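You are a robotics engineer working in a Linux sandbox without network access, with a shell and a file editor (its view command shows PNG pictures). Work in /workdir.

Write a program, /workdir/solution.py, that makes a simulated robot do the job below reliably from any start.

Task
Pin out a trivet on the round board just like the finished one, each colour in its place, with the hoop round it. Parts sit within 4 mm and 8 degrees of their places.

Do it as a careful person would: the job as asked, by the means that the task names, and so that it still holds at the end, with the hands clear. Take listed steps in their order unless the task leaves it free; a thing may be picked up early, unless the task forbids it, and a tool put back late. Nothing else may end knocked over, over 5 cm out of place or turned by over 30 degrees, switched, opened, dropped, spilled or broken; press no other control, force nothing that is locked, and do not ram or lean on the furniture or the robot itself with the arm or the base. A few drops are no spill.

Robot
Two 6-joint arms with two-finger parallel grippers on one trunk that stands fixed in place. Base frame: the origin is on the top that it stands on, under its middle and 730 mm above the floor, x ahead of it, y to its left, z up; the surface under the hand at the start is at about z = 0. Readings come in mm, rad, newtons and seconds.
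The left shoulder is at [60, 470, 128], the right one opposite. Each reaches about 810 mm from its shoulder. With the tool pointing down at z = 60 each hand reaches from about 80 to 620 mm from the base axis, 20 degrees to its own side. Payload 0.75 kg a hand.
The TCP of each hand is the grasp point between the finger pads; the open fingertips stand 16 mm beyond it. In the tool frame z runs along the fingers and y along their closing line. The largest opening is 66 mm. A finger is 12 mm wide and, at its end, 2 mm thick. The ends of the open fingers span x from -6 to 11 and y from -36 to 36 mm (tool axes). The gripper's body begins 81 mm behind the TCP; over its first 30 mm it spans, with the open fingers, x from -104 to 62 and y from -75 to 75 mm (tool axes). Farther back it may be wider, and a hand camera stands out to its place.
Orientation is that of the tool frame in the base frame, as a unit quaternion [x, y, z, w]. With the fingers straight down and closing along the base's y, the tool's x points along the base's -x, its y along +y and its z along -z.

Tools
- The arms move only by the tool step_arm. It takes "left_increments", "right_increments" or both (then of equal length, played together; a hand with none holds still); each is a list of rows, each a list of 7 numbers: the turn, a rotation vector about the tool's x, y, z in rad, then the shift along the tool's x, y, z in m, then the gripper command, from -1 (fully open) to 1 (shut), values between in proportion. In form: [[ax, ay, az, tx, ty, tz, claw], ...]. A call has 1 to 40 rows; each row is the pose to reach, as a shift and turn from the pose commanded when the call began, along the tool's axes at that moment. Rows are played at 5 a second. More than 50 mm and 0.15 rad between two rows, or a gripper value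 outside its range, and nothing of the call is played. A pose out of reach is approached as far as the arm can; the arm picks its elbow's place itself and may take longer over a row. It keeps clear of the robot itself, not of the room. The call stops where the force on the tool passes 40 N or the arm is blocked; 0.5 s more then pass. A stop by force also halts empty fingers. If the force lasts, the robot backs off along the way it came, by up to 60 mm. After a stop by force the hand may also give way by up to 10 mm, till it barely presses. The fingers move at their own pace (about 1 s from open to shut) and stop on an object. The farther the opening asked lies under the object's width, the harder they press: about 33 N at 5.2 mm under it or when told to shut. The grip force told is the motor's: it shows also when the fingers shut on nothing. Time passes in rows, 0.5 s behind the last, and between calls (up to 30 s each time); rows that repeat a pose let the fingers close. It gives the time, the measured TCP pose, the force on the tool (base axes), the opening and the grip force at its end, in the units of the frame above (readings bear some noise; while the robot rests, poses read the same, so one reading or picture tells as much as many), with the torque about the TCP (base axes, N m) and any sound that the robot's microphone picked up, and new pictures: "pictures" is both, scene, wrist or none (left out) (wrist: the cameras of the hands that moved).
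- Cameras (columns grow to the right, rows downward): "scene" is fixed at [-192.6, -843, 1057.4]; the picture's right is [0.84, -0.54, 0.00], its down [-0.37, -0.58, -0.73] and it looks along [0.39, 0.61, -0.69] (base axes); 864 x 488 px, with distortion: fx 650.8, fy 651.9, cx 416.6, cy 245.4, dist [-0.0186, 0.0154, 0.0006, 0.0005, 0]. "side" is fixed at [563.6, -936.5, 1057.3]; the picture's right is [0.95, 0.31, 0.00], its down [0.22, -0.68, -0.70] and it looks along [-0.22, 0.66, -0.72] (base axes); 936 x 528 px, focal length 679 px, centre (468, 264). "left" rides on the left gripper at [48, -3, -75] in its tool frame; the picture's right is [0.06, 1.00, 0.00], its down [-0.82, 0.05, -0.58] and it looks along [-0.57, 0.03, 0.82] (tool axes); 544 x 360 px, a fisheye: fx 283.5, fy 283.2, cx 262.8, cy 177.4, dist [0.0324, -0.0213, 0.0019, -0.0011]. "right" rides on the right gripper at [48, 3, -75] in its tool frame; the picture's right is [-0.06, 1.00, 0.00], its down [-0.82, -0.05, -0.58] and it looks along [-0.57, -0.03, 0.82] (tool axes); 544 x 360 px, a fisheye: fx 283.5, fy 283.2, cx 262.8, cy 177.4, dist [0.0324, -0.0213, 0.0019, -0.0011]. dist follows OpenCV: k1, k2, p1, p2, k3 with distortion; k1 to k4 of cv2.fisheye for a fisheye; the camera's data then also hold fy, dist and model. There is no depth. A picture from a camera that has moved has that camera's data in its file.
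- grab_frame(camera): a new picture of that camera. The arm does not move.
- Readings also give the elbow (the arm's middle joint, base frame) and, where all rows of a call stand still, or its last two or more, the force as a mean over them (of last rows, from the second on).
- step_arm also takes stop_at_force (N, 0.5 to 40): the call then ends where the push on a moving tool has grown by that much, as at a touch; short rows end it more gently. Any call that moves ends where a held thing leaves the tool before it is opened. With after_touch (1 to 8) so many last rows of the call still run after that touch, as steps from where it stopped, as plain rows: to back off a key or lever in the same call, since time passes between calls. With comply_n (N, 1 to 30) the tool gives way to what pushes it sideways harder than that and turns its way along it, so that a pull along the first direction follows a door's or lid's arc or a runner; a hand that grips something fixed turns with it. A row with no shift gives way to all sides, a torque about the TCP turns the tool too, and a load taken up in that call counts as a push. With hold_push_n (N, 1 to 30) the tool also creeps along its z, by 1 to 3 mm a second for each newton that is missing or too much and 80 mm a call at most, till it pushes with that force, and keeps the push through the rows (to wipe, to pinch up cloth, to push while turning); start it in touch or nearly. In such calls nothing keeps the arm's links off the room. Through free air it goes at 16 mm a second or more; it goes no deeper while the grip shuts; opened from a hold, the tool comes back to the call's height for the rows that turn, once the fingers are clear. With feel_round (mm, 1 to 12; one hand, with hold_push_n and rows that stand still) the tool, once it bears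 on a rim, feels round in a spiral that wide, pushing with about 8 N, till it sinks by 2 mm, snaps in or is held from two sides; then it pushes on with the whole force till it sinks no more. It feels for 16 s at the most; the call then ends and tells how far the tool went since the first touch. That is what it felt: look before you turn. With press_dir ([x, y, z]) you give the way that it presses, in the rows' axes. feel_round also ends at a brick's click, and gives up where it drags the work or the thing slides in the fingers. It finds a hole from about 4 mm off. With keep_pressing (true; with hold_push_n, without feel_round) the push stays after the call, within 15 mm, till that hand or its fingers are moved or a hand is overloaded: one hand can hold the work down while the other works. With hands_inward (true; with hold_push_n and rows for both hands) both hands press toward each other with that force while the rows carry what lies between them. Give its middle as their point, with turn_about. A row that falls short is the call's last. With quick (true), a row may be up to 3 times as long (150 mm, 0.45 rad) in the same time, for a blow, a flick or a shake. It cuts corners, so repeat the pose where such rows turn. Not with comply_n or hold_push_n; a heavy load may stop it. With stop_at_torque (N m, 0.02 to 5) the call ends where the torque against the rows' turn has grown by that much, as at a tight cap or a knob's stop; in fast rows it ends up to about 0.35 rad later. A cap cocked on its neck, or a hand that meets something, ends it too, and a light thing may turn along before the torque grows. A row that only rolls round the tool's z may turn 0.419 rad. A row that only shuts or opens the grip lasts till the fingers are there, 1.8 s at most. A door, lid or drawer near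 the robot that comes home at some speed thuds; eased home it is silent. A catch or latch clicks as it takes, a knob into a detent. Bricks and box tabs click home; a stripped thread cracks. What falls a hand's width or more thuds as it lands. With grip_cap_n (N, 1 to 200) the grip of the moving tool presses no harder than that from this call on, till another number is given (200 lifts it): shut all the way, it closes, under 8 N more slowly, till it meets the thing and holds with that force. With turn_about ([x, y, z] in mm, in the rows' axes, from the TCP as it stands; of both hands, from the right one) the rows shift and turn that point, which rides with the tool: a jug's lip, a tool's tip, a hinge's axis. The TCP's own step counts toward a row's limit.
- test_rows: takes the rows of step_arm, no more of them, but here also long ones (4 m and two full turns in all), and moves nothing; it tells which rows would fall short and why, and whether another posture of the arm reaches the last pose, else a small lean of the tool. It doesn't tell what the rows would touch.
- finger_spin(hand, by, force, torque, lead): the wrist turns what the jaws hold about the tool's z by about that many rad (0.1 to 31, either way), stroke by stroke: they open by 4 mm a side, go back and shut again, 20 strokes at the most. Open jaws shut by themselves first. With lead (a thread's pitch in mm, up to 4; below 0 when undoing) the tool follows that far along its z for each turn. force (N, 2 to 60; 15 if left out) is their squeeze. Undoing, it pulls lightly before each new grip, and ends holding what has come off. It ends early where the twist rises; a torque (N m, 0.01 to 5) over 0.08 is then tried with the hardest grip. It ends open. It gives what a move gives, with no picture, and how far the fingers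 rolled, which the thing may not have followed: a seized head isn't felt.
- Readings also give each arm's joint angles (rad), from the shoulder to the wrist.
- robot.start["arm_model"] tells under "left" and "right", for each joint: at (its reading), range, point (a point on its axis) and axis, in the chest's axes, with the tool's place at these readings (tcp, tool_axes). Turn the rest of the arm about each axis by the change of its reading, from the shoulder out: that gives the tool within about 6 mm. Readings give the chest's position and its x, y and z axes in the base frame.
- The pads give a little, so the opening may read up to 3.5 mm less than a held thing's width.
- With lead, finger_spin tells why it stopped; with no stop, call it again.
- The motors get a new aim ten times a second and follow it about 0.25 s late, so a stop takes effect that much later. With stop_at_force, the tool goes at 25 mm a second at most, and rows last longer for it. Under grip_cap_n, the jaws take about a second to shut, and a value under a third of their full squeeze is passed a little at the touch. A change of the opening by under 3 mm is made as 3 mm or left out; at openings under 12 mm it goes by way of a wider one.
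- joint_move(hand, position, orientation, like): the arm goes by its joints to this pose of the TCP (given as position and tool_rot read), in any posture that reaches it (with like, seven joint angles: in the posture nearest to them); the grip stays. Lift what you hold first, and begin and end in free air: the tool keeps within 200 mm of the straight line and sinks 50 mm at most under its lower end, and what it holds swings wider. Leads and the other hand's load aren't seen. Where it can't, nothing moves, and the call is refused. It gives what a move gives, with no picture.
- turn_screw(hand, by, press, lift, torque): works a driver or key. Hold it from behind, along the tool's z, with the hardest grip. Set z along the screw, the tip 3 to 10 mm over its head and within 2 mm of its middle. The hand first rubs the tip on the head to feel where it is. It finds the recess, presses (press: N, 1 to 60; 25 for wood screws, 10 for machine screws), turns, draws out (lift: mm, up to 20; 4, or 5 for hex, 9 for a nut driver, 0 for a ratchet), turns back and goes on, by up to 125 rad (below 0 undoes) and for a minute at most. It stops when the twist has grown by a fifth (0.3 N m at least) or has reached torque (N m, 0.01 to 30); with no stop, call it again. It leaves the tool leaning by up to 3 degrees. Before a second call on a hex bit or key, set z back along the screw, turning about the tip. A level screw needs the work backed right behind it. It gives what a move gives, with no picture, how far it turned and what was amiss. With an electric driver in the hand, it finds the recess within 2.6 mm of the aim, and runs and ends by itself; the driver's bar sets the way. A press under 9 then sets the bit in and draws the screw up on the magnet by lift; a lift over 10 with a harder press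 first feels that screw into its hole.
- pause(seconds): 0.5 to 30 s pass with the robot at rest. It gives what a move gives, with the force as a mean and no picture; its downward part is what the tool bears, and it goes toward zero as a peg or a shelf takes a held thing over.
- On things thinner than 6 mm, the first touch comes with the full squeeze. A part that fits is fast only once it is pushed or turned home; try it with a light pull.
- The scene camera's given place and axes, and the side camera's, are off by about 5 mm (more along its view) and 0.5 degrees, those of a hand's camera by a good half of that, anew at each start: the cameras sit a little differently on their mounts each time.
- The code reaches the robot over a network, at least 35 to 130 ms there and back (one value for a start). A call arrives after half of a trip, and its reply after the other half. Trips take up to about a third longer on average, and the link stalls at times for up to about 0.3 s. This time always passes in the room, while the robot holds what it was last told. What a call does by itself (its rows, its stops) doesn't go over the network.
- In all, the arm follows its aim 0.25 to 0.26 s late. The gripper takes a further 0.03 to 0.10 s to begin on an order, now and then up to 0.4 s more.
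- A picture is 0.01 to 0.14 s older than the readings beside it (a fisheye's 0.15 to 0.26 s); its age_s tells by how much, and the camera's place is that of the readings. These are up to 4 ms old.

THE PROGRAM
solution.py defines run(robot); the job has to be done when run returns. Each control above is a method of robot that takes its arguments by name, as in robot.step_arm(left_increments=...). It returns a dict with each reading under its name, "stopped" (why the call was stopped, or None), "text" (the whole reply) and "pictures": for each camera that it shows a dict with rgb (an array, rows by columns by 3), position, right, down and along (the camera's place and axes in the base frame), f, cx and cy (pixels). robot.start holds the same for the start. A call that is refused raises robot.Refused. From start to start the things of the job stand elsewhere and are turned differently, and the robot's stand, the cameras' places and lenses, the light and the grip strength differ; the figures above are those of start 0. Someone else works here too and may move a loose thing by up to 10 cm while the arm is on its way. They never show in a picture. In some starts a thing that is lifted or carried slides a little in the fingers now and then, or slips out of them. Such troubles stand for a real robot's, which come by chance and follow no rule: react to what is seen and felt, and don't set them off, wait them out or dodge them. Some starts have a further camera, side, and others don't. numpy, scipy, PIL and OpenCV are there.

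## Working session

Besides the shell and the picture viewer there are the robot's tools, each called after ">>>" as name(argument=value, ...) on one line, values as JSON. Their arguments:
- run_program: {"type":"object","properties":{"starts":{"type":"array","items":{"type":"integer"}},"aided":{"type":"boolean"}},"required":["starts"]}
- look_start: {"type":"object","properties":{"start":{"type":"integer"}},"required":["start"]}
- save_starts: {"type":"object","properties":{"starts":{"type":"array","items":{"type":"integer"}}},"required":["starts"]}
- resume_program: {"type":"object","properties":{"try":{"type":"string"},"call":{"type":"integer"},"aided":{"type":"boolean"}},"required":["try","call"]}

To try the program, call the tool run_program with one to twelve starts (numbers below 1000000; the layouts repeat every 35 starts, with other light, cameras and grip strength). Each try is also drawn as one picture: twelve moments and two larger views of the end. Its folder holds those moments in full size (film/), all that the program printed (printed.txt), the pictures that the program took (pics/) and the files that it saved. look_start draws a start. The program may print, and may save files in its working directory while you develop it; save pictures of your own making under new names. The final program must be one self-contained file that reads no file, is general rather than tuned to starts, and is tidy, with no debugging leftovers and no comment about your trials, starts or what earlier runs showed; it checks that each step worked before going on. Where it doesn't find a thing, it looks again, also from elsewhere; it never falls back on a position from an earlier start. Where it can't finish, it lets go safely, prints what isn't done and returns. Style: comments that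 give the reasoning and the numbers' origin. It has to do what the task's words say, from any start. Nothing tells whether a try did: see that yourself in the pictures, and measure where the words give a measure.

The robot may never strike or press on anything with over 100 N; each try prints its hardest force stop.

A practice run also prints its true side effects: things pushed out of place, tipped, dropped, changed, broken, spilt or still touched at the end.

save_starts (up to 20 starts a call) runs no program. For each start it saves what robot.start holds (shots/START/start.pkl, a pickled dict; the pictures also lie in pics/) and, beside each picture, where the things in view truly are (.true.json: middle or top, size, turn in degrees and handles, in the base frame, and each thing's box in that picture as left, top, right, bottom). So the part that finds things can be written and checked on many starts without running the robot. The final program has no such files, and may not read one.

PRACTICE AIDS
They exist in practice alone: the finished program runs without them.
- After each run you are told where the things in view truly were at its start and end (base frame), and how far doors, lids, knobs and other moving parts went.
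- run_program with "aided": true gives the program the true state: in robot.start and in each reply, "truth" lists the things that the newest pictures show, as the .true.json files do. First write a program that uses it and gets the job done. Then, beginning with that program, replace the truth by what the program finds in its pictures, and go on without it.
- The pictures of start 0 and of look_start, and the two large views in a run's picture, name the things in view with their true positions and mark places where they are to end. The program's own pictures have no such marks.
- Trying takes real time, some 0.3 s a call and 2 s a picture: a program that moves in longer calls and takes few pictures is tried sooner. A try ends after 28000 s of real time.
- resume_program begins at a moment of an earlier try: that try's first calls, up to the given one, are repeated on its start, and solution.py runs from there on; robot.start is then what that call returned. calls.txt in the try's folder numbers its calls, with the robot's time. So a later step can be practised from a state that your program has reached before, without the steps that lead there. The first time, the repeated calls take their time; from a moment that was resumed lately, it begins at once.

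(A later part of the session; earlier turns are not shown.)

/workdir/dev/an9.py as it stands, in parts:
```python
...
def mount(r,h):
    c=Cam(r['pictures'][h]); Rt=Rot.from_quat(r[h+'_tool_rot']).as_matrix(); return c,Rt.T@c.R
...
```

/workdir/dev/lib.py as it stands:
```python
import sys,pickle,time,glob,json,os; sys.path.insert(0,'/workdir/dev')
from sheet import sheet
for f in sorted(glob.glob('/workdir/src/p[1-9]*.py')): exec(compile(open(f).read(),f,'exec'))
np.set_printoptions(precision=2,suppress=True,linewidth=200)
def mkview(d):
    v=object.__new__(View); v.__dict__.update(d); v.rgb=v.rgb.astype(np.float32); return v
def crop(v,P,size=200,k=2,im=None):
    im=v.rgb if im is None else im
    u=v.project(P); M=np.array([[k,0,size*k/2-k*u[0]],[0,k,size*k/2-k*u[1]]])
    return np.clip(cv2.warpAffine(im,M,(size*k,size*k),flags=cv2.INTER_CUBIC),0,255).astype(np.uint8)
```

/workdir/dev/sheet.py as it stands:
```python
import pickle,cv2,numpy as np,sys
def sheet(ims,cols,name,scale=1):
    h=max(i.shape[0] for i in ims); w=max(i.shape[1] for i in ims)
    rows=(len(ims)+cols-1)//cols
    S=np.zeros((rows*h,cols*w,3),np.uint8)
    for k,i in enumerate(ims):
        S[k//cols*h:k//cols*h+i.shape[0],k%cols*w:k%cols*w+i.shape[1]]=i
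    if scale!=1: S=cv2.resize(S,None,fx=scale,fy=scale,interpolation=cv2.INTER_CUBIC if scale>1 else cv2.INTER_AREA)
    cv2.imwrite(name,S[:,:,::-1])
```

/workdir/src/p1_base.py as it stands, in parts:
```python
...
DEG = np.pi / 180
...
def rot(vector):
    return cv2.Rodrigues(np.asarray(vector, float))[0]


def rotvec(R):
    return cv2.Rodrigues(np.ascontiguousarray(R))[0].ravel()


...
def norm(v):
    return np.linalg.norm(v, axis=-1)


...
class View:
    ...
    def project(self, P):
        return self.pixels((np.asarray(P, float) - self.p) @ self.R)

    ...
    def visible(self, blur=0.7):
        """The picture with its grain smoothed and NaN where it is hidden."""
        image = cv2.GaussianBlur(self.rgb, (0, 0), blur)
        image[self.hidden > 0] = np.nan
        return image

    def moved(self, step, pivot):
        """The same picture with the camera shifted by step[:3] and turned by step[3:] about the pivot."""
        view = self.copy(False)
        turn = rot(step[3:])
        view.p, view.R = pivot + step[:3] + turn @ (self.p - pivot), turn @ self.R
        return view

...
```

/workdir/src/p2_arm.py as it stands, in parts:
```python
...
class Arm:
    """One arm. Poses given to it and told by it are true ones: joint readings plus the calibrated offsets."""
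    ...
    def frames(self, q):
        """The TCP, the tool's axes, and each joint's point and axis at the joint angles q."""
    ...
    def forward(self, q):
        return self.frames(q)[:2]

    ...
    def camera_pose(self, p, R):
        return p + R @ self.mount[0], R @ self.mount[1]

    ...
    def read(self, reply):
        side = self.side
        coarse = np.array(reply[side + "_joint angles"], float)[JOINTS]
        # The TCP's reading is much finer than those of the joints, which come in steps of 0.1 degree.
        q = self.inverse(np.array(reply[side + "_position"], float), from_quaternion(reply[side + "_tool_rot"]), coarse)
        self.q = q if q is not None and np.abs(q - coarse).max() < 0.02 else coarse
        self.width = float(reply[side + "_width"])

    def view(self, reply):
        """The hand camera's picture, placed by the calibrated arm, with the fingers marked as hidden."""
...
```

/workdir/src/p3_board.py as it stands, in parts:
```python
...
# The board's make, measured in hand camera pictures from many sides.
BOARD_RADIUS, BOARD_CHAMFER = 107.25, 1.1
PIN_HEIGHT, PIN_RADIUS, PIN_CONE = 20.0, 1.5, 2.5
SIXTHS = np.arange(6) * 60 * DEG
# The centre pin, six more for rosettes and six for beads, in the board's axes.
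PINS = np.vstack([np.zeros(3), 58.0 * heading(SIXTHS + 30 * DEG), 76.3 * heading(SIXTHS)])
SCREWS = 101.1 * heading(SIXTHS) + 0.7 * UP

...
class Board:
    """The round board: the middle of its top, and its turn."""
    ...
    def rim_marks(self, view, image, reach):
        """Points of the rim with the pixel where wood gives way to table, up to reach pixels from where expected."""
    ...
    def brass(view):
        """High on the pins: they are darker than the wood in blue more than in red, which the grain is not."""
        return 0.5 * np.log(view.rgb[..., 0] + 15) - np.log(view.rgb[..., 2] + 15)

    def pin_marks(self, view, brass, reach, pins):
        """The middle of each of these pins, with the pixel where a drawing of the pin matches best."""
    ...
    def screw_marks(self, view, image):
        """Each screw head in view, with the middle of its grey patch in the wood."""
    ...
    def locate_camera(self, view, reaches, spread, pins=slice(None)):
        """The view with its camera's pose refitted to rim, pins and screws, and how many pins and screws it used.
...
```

View /workdir/dev/a.png

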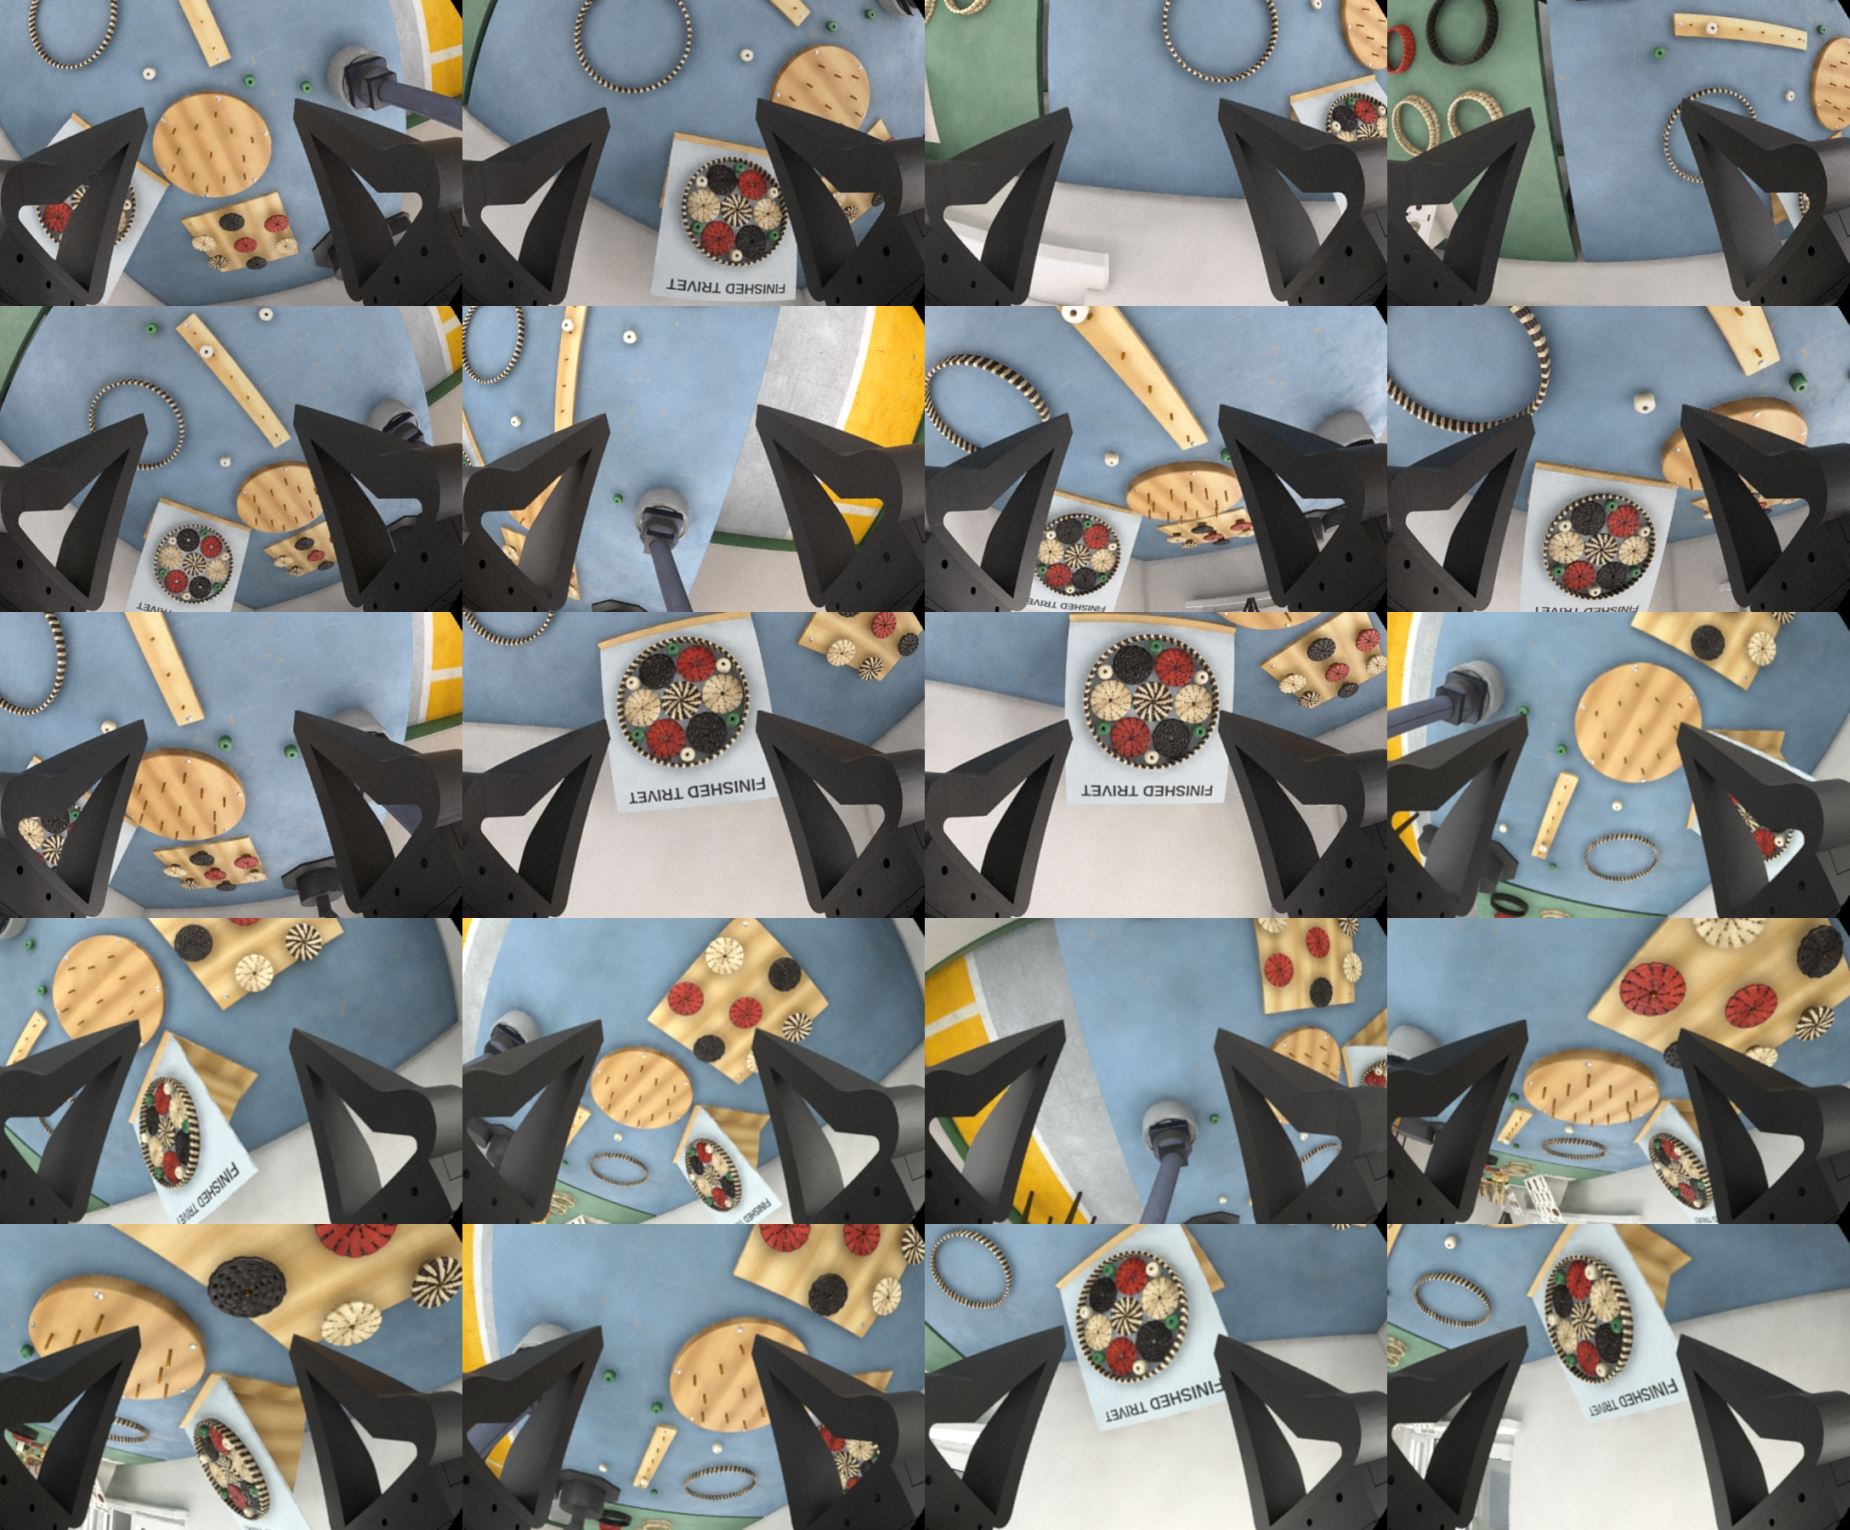

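```bash
cd /workdir; cat > dev/c1.py <<'E'
exec(open('dev/lib.py').read())
class R: pass
def info(board,view):
    im,br=view.visible(),board.brass(view)
    M=board.rim_marks(view,im,3)+board.pin_marks(view,br,4,slice(None))+board.screw_marks(view,im)
    P,seen,w=map(np.concatenate,zip(*M)); piv=view.p+view.R[:,2]*100
    f=lambda x:((view.moved(x,piv).project(P)-seen)*w).sum(1)
    J=np.array([(f(np.eye(6)[k]*e)-f(np.zeros(6)))/e for k,e in enumerate([.01]*3+[1e-4]*3)]).T
    return J.T@J/.35**2,np.median(abs(f(np.zeros(6))))
D={}
for run in sorted(glob.glob('runs/008_*')):
    log,notes=pickle.load(open(run+'/log.pkl','rb')); r=R(); r.start=log[0][2]
    c=[n[2] for n in notes if n[1]=='calib'][0]; board=Board(*c['board'])
    sh=np.round((np.mean([x['centre'][0] for x in c['T0'] if 'rosette' in x['name']])-310)/50)*50
    for side,key in(('left','L'),('right','R')):
        a=Arm(r,side); a.offsets,a.mount=c[key]; V=[]
        for i,tag,kw in notes:
            if tag in('cal','survey','stand','rest') and kw['side']==side:
                v=mkview(kw['view']); v.p,v.R=a.camera_pose(*a.forward(v.q+a.offsets))
                w,n=board.locate_camera(v,(10,5,3,3),(8,1.5*DEG))
                if n<6: continue
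                H,res=info(board,w); T=rot([0,0,board.yaw]); T6=np.kron(np.eye(2),T)
                # direction of the last motion of each joint
                kwc=[l for l in log[:i+1] if side+'_increments' in l[1]][-2:]
                a.read(kwc[0][2]) if len(kwc)>1 else None
                V.append(dict(tag=tag,q=v.q,p=T.T@(w.p-board.centre),R=T.T@w.R,H=T6.T@H@T6,n=n,sg=np.clip((v.q-a.q)/.004,-1,1)))
        D[run[-8:],side]=dict(start={k:v for k,v in r.start.items() if k!='pictures'}|{'pictures':{side:r.start['pictures'][side]}},V=V,board=np.array([280+sh,40,18.]))
        print(run,side,[(v['tag'][0],int(v['n'])) for v in V])
pickle.dump(D,open('dev/D.pkl','wb'))
E
python dev/c1.py; cat > dev/c2.py <<'E'
exec(open('dev/lib.py').read())
class R: pass
D=pickle.load(open('dev/D.pkl','rb'))
def grav(a,q):
    p,Rt,P,A=a.frames(q); com=p-Rt[:,2]*120
    g=-np.cross(A,com-P)[:,2]; g[1]+=-.5*np.cross(A[1],P[2]-P[1])[2]
    return g/500
def resid(a,v,off,mount,B,yaw,sag=np.zeros(6),back=np.zeros(6)):
    q=v['q']+off; q=q+sag*grav(a,q)-back*v['sg']
    p,Rt=a.forward(q); pc=p+Rt@(a.given_mount[0]+mount[:3]); Rc=Rt@rot(mount[3:])@a.given_mount[1]
    T=rot([0,0,yaw]); pc=T.T@(pc-B); Rc=T.T@Rc
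    return np.r_[pc+Rc[:,2]*100-v['p']-v['R'][:,2]*100,rotvec(Rc@v['R'].T)]
if __name__=='__main__':
  for key,d in D.items():
    r=R(); r.start=d['start']; a=Arm(r,key[1]); V=d['V']
    for v in V: v['W']=np.linalg.cholesky(np.linalg.inv(np.linalg.inv(v['H'])+np.diag([.3]*3+[.0015]*3)**2)).T
    for name,m in(('off',0),('sag+back',1)):
        sig=np.r_[[.07]*6,[3]*3,[.006]*3,[.03*m+1e-9]*6,[.003*m+1e-9]*6]
        f=lambda x:np.concatenate([v['W']@resid(a,v,(x*sig)[:6],(x*sig)[6:12],d['board'],0,(x*sig)[12:18],(x*sig)[18:]) for v in V]+[x])
        s=least_squares(f,np.zeros(24),loss='soft_l1',f_scale=2); y=s.x*sig
        print(key[0],key[1][0],name[:3],f'chi {np.sqrt((s.fun**2).mean()):.2f}','off',np.round(y[:6]*1e3),'m',y[6:9].round(1),np.round(y[9:12]*1e3),*(('sag',np.round(y[13:17]*1e3),'back',np.round(y[18:]*1e3,1)) if m else ()))
E
python dev/c2.py
```

```text
runs/008_start109 left [('c', 14), ('c', 15), ('c', 10), ('c', 13), ('c', 12), ('c', 12), ('c', 10), ('c', 14), ('s', 12), ('s', 10), ('s', 13), ('s', 10), ('s', 8), ('s', 11), ('r', 10)]
runs/008_start109 right [('c', 14), ('c', 14), ('c', 9), ('c', 12), ('c', 10), ('c', 12), ('c', 10), ('c', 11), ('s', 13), ('s', 8), ('s', 11), ('s', 8), ('s', 12), ('r', 13), ('r', 9), ('r', 12)]
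runs/008_start17 left [('c', 13), ('c', 13), ('c', 9), ('c', 13), ('c', 11), ('c', 11), ('c', 9), ('c', 11), ('s', 9), ('s', 8), ('s', 13), ('s', 10), ('s', 10), ('s', 6), ('r', 8)]
runs/008_start17 right [('c', 12), ('c', 14), ('c', 10), ('c', 10), ('c', 10), ('c', 11), ('c', 11), ('s', 12), ('s', 6), ('s', 12), ('s', 9), ('s', 9), ('r', 12), ('r', 9), ('r', 6), ('r', 13), ('r', 9), ('r', 8)]
runs/008_start20 left [('c', 13), ('c', 12), ('c', 10), ('c', 12), ('c', 12), ('c', 12), ('c', 11), ('c', 12), ('s', 11), ('s', 10), ('s', 12), ('s', 8), ('s', 7), ('s', 8), ('r', 9), ('r', 6)]
runs/008_start20 right [('c', 14), ('c', 13), ('c', 11), ('c', 13), ('c', 12), ('c', 12), ('c', 10), ('c', 12), ('s', 13), ('s', 8), ('s', 11), ('s', 10), ('s', 12), ('r', 9), ('r', 6)]
runs/008_start7 left [('c', 16), ('c', 13), ('c', 8), ('c', 10), ('c', 9), ('c', 13), ('c', 11), ('c', 13), ('s', 13), ('s', 9), ('s', 12), ('s', 8), ('s', 6), ('s', 8), ('r', 7)]
runs/008_start7 right [('c', 15), ('c', 14), ('c', 10), ('c', 12), ('c', 12), ('c', 14), ('c', 11), ('c', 12), ('s', 13), ('s', 13), ('s', 8), ('s', 12), ('r', 11), ('r', 7)]
start109 l off chi 2.08 off [ -9.  16. -18. -25.  58. -12.] m [-2.6  3.2  2.5] [ 5.  5. -0.]
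start109 l sag chi 1.77 off [-10.  25. -11. -24.  59. -13.] m [-2.2  3.   2.6] [ 4.  4. -0.] sag [ -9. -16. -21.  35.] back [ 0.1 -0.2 -0.7  0.1 -0.3 -0.1]
start109 r off chi 1.59 off [ -2.   2.  -1. -15.  21.  48.] m [ 0.7 -0.8 -6.1] [2. 4. 0.]
start109 r sag chi 1.44 off [ -1.   4.  -0. -16.  24.  50.] m [ 1.1 -0.9 -5.5] [0. 2. 0.] sag [-0. -9. -9. 93.] back [-0.5  0.1 -0.9 -0.4 -0.9  0.5]
_start17 l off chi 1.75 off [-6.  3. -3. 21.  4. 27.] m [-1.5  1.  -2.4] [-5.  2. -0.]
_start17 l sag chi 1.60 off [-6. -7. -1. 22.  3. 27.] m [-1.6  1.2 -1.7] [-5.  5. -0.] sag [ 7. -1.  8. 33.] back [-0.4  0.3  0.6 -0.5  1.3 -0.2]
_start17 r off chi 1.69 off [-3. -2.  3. 17. -4. 19.] m [1.8 0.6 0.6] [ 2. -4.  0.]
_start17 r sag chi 1.46 off [ -2. -12.  21.  16.  -2.  21.] m [1.6 0.5 2. ] [ 1. -3.  0.] sag [  6. -31.  16.  91.] back [-1.3  0.1  0.9 -0.6  1.3 -0.8]
_start20 l off chi 1.56 off [ 14.  -1.   2. -22. -17.  36.] m [ 4.6  1.5 -3.4] [-10.  -1.  -1.]
_start20 l sag chi 1.42 off [ 14.  -8.  17. -21. -17.  37.] m [ 4.5  1.8 -2.7] [-11.   1.  -1.] sag [  5. -25.  16.  38.] back [-0.5 -0.8 -0.4 -0.4  0.6 -0.1]
_start20 r off chi 1.73 off [  5.   6.  -4. -40.  19. -12.] m [-0.3  0.7 -4.6] [ 0.  7. -0.]
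_start20 r sag chi 1.46 off [  7.  13.  -4. -42.  24. -10.] m [ 0.7  0.5 -4. ] [-2.  5. -0.] sag [ -3. -12. -14.  97.] back [-0.9  0.5 -0.2 -1.2  0.9  0.4]
8_start7 l off chi 3.18 off [ 21.  -6.   7.   4. -59.  61.] m [ 3.  -2.3  0.1] [-6. -3. -0.]
8_start7 l sag chi 2.75 off [ 22. -25.  34.   3. -61.  63.] m [ 2.2 -1.9  1.3] [-4.  2. -0.] sag [ 14. -41.  62.  56.] back [-0.9 -0.6  0.3 -1.4 -0.1  0.7]
8_start7 r off chi 1.81 off [ 23.   7.  -5. -84.  15. -14.] m [-4.2 -1.2  0.1] [3. 9. 0.]
8_start7 r sag chi 1.49 off [ 25.  17. -37. -87.  20. -12.] m [-2.9 -1.4  0.1] [1. 5. 0.] sag [ -4.  39. -29.  76.] back [-0.5  0.6  0.5 -0.2  0.3  0.8]
```

```bash
cd /workdir; cat > dev/c3.py <<'E'
exec(open('dev/c2.py').read().split("if __name__")[0])
def res2(a,v,y,B):
    q=v['q']+y[:6]; g=grav(a,q)
    q=q+y[12:18]*g-y[18:24]*v['sg']+y[24:30]*(v['q']-a.at)+y[30:36]*np.tanh(g/.01)
    p,Rt=a.forward(q); pc=p+Rt@(a.given_mount[0]+y[6:9]); Rc=Rt@rot(y[9:12])@a.given_mount[1]
    T=rot([0,0,y[39]]); pc=T.T@(pc-B-y[36:39]); Rc=T.T@Rc
    return np.r_[pc+Rc[:,2]*100-v['p']-v['R'][:,2]*100,rotvec(Rc@v['R'].T)]
for key,d in list(D.items())[2:]:
    r=R(); r.start=d['start']; a=Arm(r,key[1]); V=d['V']
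    for v in V: v['W']=np.linalg.cholesky(np.linalg.inv(np.linalg.inv(v['H'])+np.diag([.3]*3+[.0015]*3)**2)).T
    out=[]
    for name,m in(('off',(0,0,0,0,0)),('board',(0,0,0,0,1)),('sag',(1,0,0,0,0)),('scale',(0,0,1,0,0)),('flip',(0,0,0,1,0))):
        sig=np.r_[[.07]*6,[3]*3,[.006]*3,[.05*m[0]]*6,[.003*m[1]]*6,[.02*m[2]]*6,[.005*m[3]]*6,np.array([10,10,3,.02])*m[4]]; use=sig>0
        def Y(x): y=np.zeros(40); y[use]=x*sig[use]; return y
        f=lambda x:np.concatenate([v['W']@res2(a,v,Y(x),d['board']) for v in V]+[x])
        s=least_squares(f,np.zeros(use.sum()),loss='soft_l1',f_scale=2); y=Y(s.x)
        out.append(f'{name} {s.cost:.0f} '+str({'off':'','board':np.round(y[36:]*[1,1,1,1e3]),'sag':np.round(y[13:17]*1e3),'scale':np.round(y[24:30]*1e3),'flip':np.round(y[33:35]*1e3,1)}[name]))
        if name=='board' and key==('_start20','right'):
            for v in V: print(v['tag'],v['n'],(res2(a,v,y,d['board'])*[1,1,1,1e3,1e3,1e3]).round(1),(np.sqrt(np.diag(np.linalg.inv(v['H'])))*[1,1,1,1e3,1e3,1e3]).round(1),norm(v['p']).round())
    print(key,' | '.join(out))
E
python dev/c3.py
```

```text
('_start17', 'left') off 111  | board 94 [ 2. -2.  2. -2.] | sag 99 [  7. -10.  -2.  60.] | scale 50 [16. 19. 12.  0.  5.  3.] | flip 110 [0.3 0.8]
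('_start17', 'right') off 125  | board 114 [2. 2. 1. 2.] | sag 116 [  4. -26.  21.  76.] | scale 62 [15. 16.  9.  0.  3.  1.] | flip 120 [0.8 2.1]
('_start20', 'left') off 103  | board 77 [ 3. -2.  2. -3.] | sag 91 [  5. -23.  14.  54.] | scale 51 [12. 17. 10. -1.  5.  2.] | flip 101 [0.9 0.7]
cal 14 [ 0.7 -0.  -0.6 -2.5  5.  -0.5] [0.5 0.5 0.4 2.4 2.7 1.6] 294.0
cal 13 [-0.2 -0.4 -0.2  2.  -2.2  2.1] [0.2 0.2 0.2 1.6 1.7 1.3] 228.0
cal 11 [-0.3 -0.4 -0.2  4.6  1.   1.7] [0.1 0.2 0.2 1.5 1.7 1.3] 205.0
cal 13 [-0.3  0.4 -0.3  3.2 -3.2 -2. ] [0.3 0.3 0.3 1.7 1.9 1.6] 264.0
cal 12 [-0.7 -0.   0.4  2.5 -0.2 -0.2] [0.1 0.1 0.1 1.3 1.2 1.2] 192.0
cal 12 [-0.1 -0.1 -0.1 -0.6  3.9  0.9] [0.3 0.3 0.2 2.2 2.  1.4] 244.0
cal 10 [-0.3 -0.4  0.9  2.9  2.4 -0.7] [0.1 0.1 0.1 1.  1.4 1.1] 171.0
cal 12 [ 0.3 -0.4  0.1  1.6  2.4  1.7] [0.2 0.2 0.1 1.7 1.9 1.2] 204.0
survey 13 [ 2.8  1.1 -2.  -1.4  4.3  1.3] [1.2 1.  0.9 3.3 3.5 2.5] 429.0
survey 8 [-0.9  1.5 -2.6  0.1  4.   0.3] [2.4 1.4 2.5 4.6 7.7 3.5] 467.0
survey 11 [ 2.6  3.2 -2.  -1.   2.5  3.5] [2.  1.2 2.2 3.6 4.3 3.9] 550.0
survey 10 [ 0.4  1.9 -0.2 -2.5 -1.6  0.2] [1.1 1.  1.1 2.9 2.6 3.2] 444.0
survey 12 [ 1.   1.9  0.  -4.6 -4.3 -1.1] [0.8 0.6 1.  2.6 2.4 2.6] 406.0
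rest 9 [ 1.1 -0.2 -0.4  1.3 -0.7 -1.4] [0.3 0.3 0.3 1.7 2.  1.7] 262.0
rest 6 [ 0.8  0.3  0.1  2.5 -1.3 -4.7] [0.3 0.3 0.3 2.  2.6 2.5] 224.0
('_start20', 'right') off 123  | board 72 [-3. -4.  0. -4.] | sag 93 [ -4. -23. -33. 128.] | scale 47 [ 7. 10. 13.  2.  3. -2.] | flip 101 [-0.9  4.1]
('8_start7', 'left') off 270  | board 87 [ 11.  -3.   2. -14.] | sag 216 [ 16. -43.  47.  74.] | scale 211 [ 8. 21.  7. -3.  3.  3.] | flip 266 [ 2.  -1.5]
('8_start7', 'right') off 121  | board 71 [-2. -5.  1. -1.] | sag 90 [ -5.  27. -47.  92.] | scale 32 [ 7. 13. 16.  8.  7. -0.] | flip 101 [-1.2  4.2]
```

```bash
cd /workdir; cat > dev/c3.py <<'E'
exec(open('dev/c2.py').read().split("if __name__")[0])
def res2(a,v,y,B):
    q=v['q']+y[:6]; g=grav(a,q)
    q=q+y[12:18]*g-y[18:24]*v['sg']+y[24:30]*(v['q']-a.at)
    p,Rt=a.forward(q); pc=p+Rt@(a.given_mount[0]+y[6:9]); Rc=Rt@rot(y[9:12])@a.given_mount[1]
    T=rot([0,0,y[39]]); pc=T.T@(pc-B-y[36:39]); Rc=T.T@Rc
    return np.r_[pc+Rc[:,2]*100-v['p']*(1+y[30])-v['R'][:,2]*100,rotvec(Rc@v['R'].T)]
if __name__=='__main__':
  for key,d in list(D.items()):
    r=R(); r.start=d['start']; a=Arm(r,key[1]); V=d['V']
    for v in V: v['W']=np.linalg.cholesky(np.linalg.inv(np.linalg.inv(v['H'])+np.diag([.3]*3+[.0015]*3)**2)).T
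    out=[]
    for name,m in(('s',(0,0,0,0,0)),('board',(0,0,0,0,1)),('sag',(1,0,0,0,0)),('back',(0,1,0,0,0)),('scale',(0,0,1,0,0))):
        sig=np.r_[[.07]*6,[3]*3,[.006]*3,[.05*m[0]]*6,[.003*m[1]]*6,[.02*m[2]]*6,.03,[0]*5,np.array([10,10,3,.02])*m[4]]; use=sig>0
        def Y(x): y=np.zeros(40); y[use]=x*sig[use]; return y
        f=lambda x:np.concatenate([v['W']@res2(a,v,Y(x),d['board']) for v in V]+[x])
        s=least_squares(f,np.zeros(use.sum()),loss='soft_l1',f_scale=2); y=Y(s.x)
        out.append(f'{name} {s.cost:.0f} '+str({'s':np.r_[y[30]*100,y[6:9]].round(1),'board':np.round(np.r_[y[36:]*[1,1,1,1e3],y[30]*100],1),'sag':np.round(y[13:17]*1e3),'scale':np.round(y[24:30]*1e3),'back':np.round(y[18:24]*1e3,1)}[name]))
    print(key[0][-3:],key[1][0],' | '.join(out))
E
python dev/c3.py
```

```text
109 l s 119 [-1.3 -4.2  3.1  4.5] | board 27 [-6.1  3.  -0.3  7.2 -1.4] | sag 84 [-10.   4. -19.   7.] | back 115 [0.4 0.9 0.1 0.1 0.5 0. ] | scale 80 [ 1. -2.  6.  0.  2. -0.]
109 r s 60 [-1.5 -1.1 -0.9 -3.9] | board 29 [-2.4 -2.5 -1.3 -2.7 -1.5] | sag 48 [ -4.  -3. -19.  35.] | back 55 [ 0.2  0.5 -0.1 -0.3  0.4  0.7] | scale 38 [ 2.  6.  8.  0.  2. -2.]
t17 l s 41 [-1.6 -3.4  0.9  0.3] | board 30 [ 1.3 -1.4 -0.1 -1.3 -1.6] | sag 33 [ 4.  4. 11.  3.] | back 38 [-0.2 -0.1 -0.  -0.5 -1.  -0.1] | scale 32 [-1. -1. -4. -0. -3.  0.]
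t17 r s 50 [-1.5  0.2  0.3  2.2] | board 41 [ 1.2  1.4 -0.1  1.3 -1.4] | sag 47 [ 3.  2. 14.  6.] | back 48 [-0.1 -0.1  0.6 -0.1  0.5 -0.2] | scale 43 [-0. -3. -4. -2. -4. -0.]
t20 l s 41 [-1.4  2.9  1.3 -1.2] | board 23 [ 2.4 -0.6 -0.5 -2.6 -1.3] | sag 35 [ 4. -3. 18.  9.] | back 38 [-0.  -0.3  0.2 -0.1 -0.4  0. ] | scale 34 [-3. -1. -3. -2. -2. -1.]
t20 r s 83 [-1.4 -2.   0.6 -2.6] | board 28 [-3.2 -4.  -1.3 -3.5 -1.4] | sag 62 [ -6. -12. -31.  65.] | back 74 [ 0.   0.7  0.2 -0.2  1.5  0.8] | scale 46 [ 4.  7. 11.  1.  2. -3.]
rt7 l s 244 [-1.4  1.4 -2.6  2.5] | board 37 [ 10.3  -2.7   0.1 -13.3  -1.3] | sag 192 [ 15. -25.  57.  33.] | back 223 [-0.3 -1.   1.2 -0.8 -1.7  0.6] | scale 180 [-16. -12. -19.  -4. -11.  -0.]
rt7 r s 76 [-1.7 -6.2 -1.6  2.1] | board 22 [-1.8 -4.8 -0.2 -1.5 -1.6] | sag 43 [ -7.   6. -47.  47.] | back 67 [ 0.1  1.   0.9 -0.2  1.6  0.9] | scale 30 [ 1.  5. 10.  7.  4. -1.]
```

```bash
cd /workdir; sed -i 's/107.25, 1.1/105.7, 1.1/; s/= 20.0, 1.5, 2.5/= 19.8, 1.5, 2.5/; s/58.0 \* heading/57.15 * heading/; s/76.3 \* heading/75.2 * heading/; s/101.1 \* heading/99.6 * heading/' src/p3_board.py; python dev/c1.py >/dev/null; cat > dev/c4.py <<'E'
exec(open('dev/c3.py').read().split("if __name__")[0])
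for run in sorted(glob.glob('runs/008_*')):
    log,notes=pickle.load(open(run+'/log.pkl','rb')); d=D[run[-8:],'right']; r=R(); r.start=d['start']; a=Arm(r,'right')
    H=[n[2] for n in notes if n[1]=='held']; H=[H[i:i+4] for i in range(0,len(H),4)]
    for name,tags,sb,sag in(('cal',('cal',),0,0),('cal+base',('cal',),1,0),('all',('cal','survey'),0,0),('all+base',('cal','survey'),1,0),('all+base+sag',('cal','survey'),1,1)):
        V=[v for v in d['V'] if v['tag'] in tags]
        for v in V: v['W']=np.linalg.cholesky(np.linalg.inv(np.linalg.inv(v['H'])+np.diag([.3]*3+[.0015]*3)**2)).T
        sig=np.r_[[.07]*6,[3]*3,[.006]*3,[.015*sag]*6,[0]*18,np.array([6*sb,6*sb,1.5*sb,.01*sb])]; use=sig>0
        def Y(x): y=np.zeros(40); y[use]=x*sig[use]; return y
        s=least_squares(lambda x:np.concatenate([v['W']@res2(a,v,Y(x),d['board']) for v in V]+[x]),np.zeros(use.sum()),loss='soft_l1',f_scale=2); y=Y(s.x)
        def tool(q):
            q=q+y[:6]; p,Rt=a.forward(q+y[12:18]*grav(a,q)); T=rot([0,0,-y[39]]); return T@(p-d['board']-y[36:39])+d['board'],T@Rt
        out=[]
        for h in H:
            if h[2]['truth'] is None or h[2]['truth']['centre'][2]<30: continue
            p,Rt=tool(h[2]['view']['q']); g=Rt.T@(np.array(h[2]['truth']['centre'])-p)
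            e=[tool(x['view']['q']) for x in h]
            out.append(f"{h[0]['truth']['centre'][:2]} {(e[0][0]+e[0][1]@g-h[0]['truth']['centre']+[0,0,.5]).round(1)} {(e[1][0]+e[1][1]@g-h[1]['truth']['centre'])[2]:.1f} {(e[3][0]+e[3][1]@g-h[3]['truth']['centre'])[2]:.1f}")
        print(run[-3:],name.ljust(13),f'{s.cost:.0f}',y[6:9].round(1),' | '.join(out))
E
python dev/c4.py
```

```text
Traceback (most recent call last):
  File "/workdir/dev/c4.py", line 1, in <module>
    exec(open('dev/c3.py').read().split("if __name__")[0])
    ~~~~^^^^^^^^^^^^^^^^^^^^^^^^^^^^^^^^^^^^^^^^^^^^^^^^^^
  File "<string>", line 1
    exec(open('dev/c2.py').read().split("
                                        ^
SyntaxError: unterminated string literal (detected at line 1)
```

```bash
cd /workdir; sed -i '1s/.*/exec(open("dev\/c3.py").read().rsplit("if __name__",1)[0])/' dev/c4.py; python dev/c4.py
```

```text
109 cal           33 [-0.7 -1.  -4.5] [31.0, -174.0] [-1.6  2.7  0.5] 0.9 1.4 | [244.0, -237.0] [-1.3  1.3  0.6] 0.8 1.3
109 cal+base      15 [ 0.5 -0.1 -4. ] [31.0, -174.0] [ 0.5  1.  -0.1] -0.2 0.1 | [244.0, -237.0] [-1.4  0.4 -0.2] -0.5 -0.1
109 all           50 [-0.9 -0.9 -4.2] [31.0, -174.0] [-1.5  2.6  0.3] 0.5 1.0 | [244.0, -237.0] [-1.6  1.1  0.3] 0.4 0.9
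109 all+base      24 [ 0.6 -0.  -3.8] [31.0, -174.0] [0.3 1.  0.1] -0.1 0.3 | [244.0, -237.0] [-1.4  0.5  0. ] -0.3 0.1
109 all+base+sag  23 [ 0.7  0.  -3.6] [31.0, -174.0] [0.5 1.2 0.3] -0.0 0.3 | [244.0, -237.0] [-1.3  0.7  0.2] -0.2 0.2
t17 cal           19 [-0.2  0.2  2.5] [266.0, -411.0] [-0.8  0.6 -1.1] -1.7 -1.8
t17 cal+base      16 [-0.6 -0.5  2.2] [266.0, -411.0] [-2.3  0.4 -0.9] -1.2 -1.3
t17 all           38 [0.2 0.3 2.3] [266.0, -411.0] [-0.5  0.5 -0.7] -1.1 -1.2
t17 all+base      28 [-0.5 -0.3  2.4] [266.0, -411.0] [-1.   0.1 -0.3] -0.5 -0.6
t17 all+base+sag  27 [-0.6 -0.2  2.3] [266.0, -411.0] [-0.9  0.4 -0.2] -0.7 -0.8
t20 cal           51 [-1.7  0.7 -3. ] [173.0, -51.0] [-0.5  1.6 -0. ] 0.4 0.4 | [250.0, -388.0] [-0.2 -1.6  2.4] 3.6 3.1
t20 cal+base      14 [ 0.1  2.3 -2. ] [173.0, -51.0] [0.1 0.5 0. ] -0.1 -0.1 | [250.0, -388.0] [-0.8 -0.8  0.1] 0.3 -0.6
t20 all           79 [-2.1  0.7 -2.4] [173.0, -51.0] [-0.4  1.5 -0. ] 0.2 0.2 | [250.0, -388.0] [-0.7 -1.5  1.5] 2.5 2.0
t20 all+base      25 [ 0.2  2.1 -1.8] [173.0, -51.0] [0.  0.7 0.1] -0.1 -0.1 | [250.0, -388.0] [-1.4 -0.7  0.3] 0.6 -0.2
t20 all+base+sag  25 [ 0.3  2.1 -1.6] [173.0, -51.0] [0.1 0.6 0. ] -0.1 -0.1 | [250.0, -388.0] [-1.7 -0.7  0.1] 0.4 -0.4
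rt7 cal           50 [-5.3 -1.6  0.9] [384.0, -391.0] [ 1.5 -3.4 -0.4] 0.4 -0.2 | [186.0, -57.0] [-0.7  1.1  1.1] 1.7 1.5
rt7 cal+base      16 [-3.6 -0.6  1.6] [384.0, -391.0] [-1.4 -0.3 -1.4] -1.3 -2.2 | [186.0, -57.0] [ 0.1 -0.3  0.7] 0.9 0.6
rt7 all           70 [-5.8 -1.5  1.7] [384.0, -391.0] [ 0.7 -3.  -0.8] -0.2 -0.8 | [186.0, -57.0] [-0.6  0.9  0.9] 1.4 1.2
rt7 all+base      21 [-3.5 -0.8  1.6] [384.0, -391.0] [-2.  -0.8 -1.3] -1.2 -2.0 | [186.0, -57.0] [-0.   0.1  0.8] 1.0 0.7
rt7 all+base+sag  21 [-3.6 -0.8  1.6] [384.0, -391.0] [-1.4 -0.8 -1. ] -1.1 -1.9 | [186.0, -57.0] [0.1 0.4 1. ] 1.1 0.7
```

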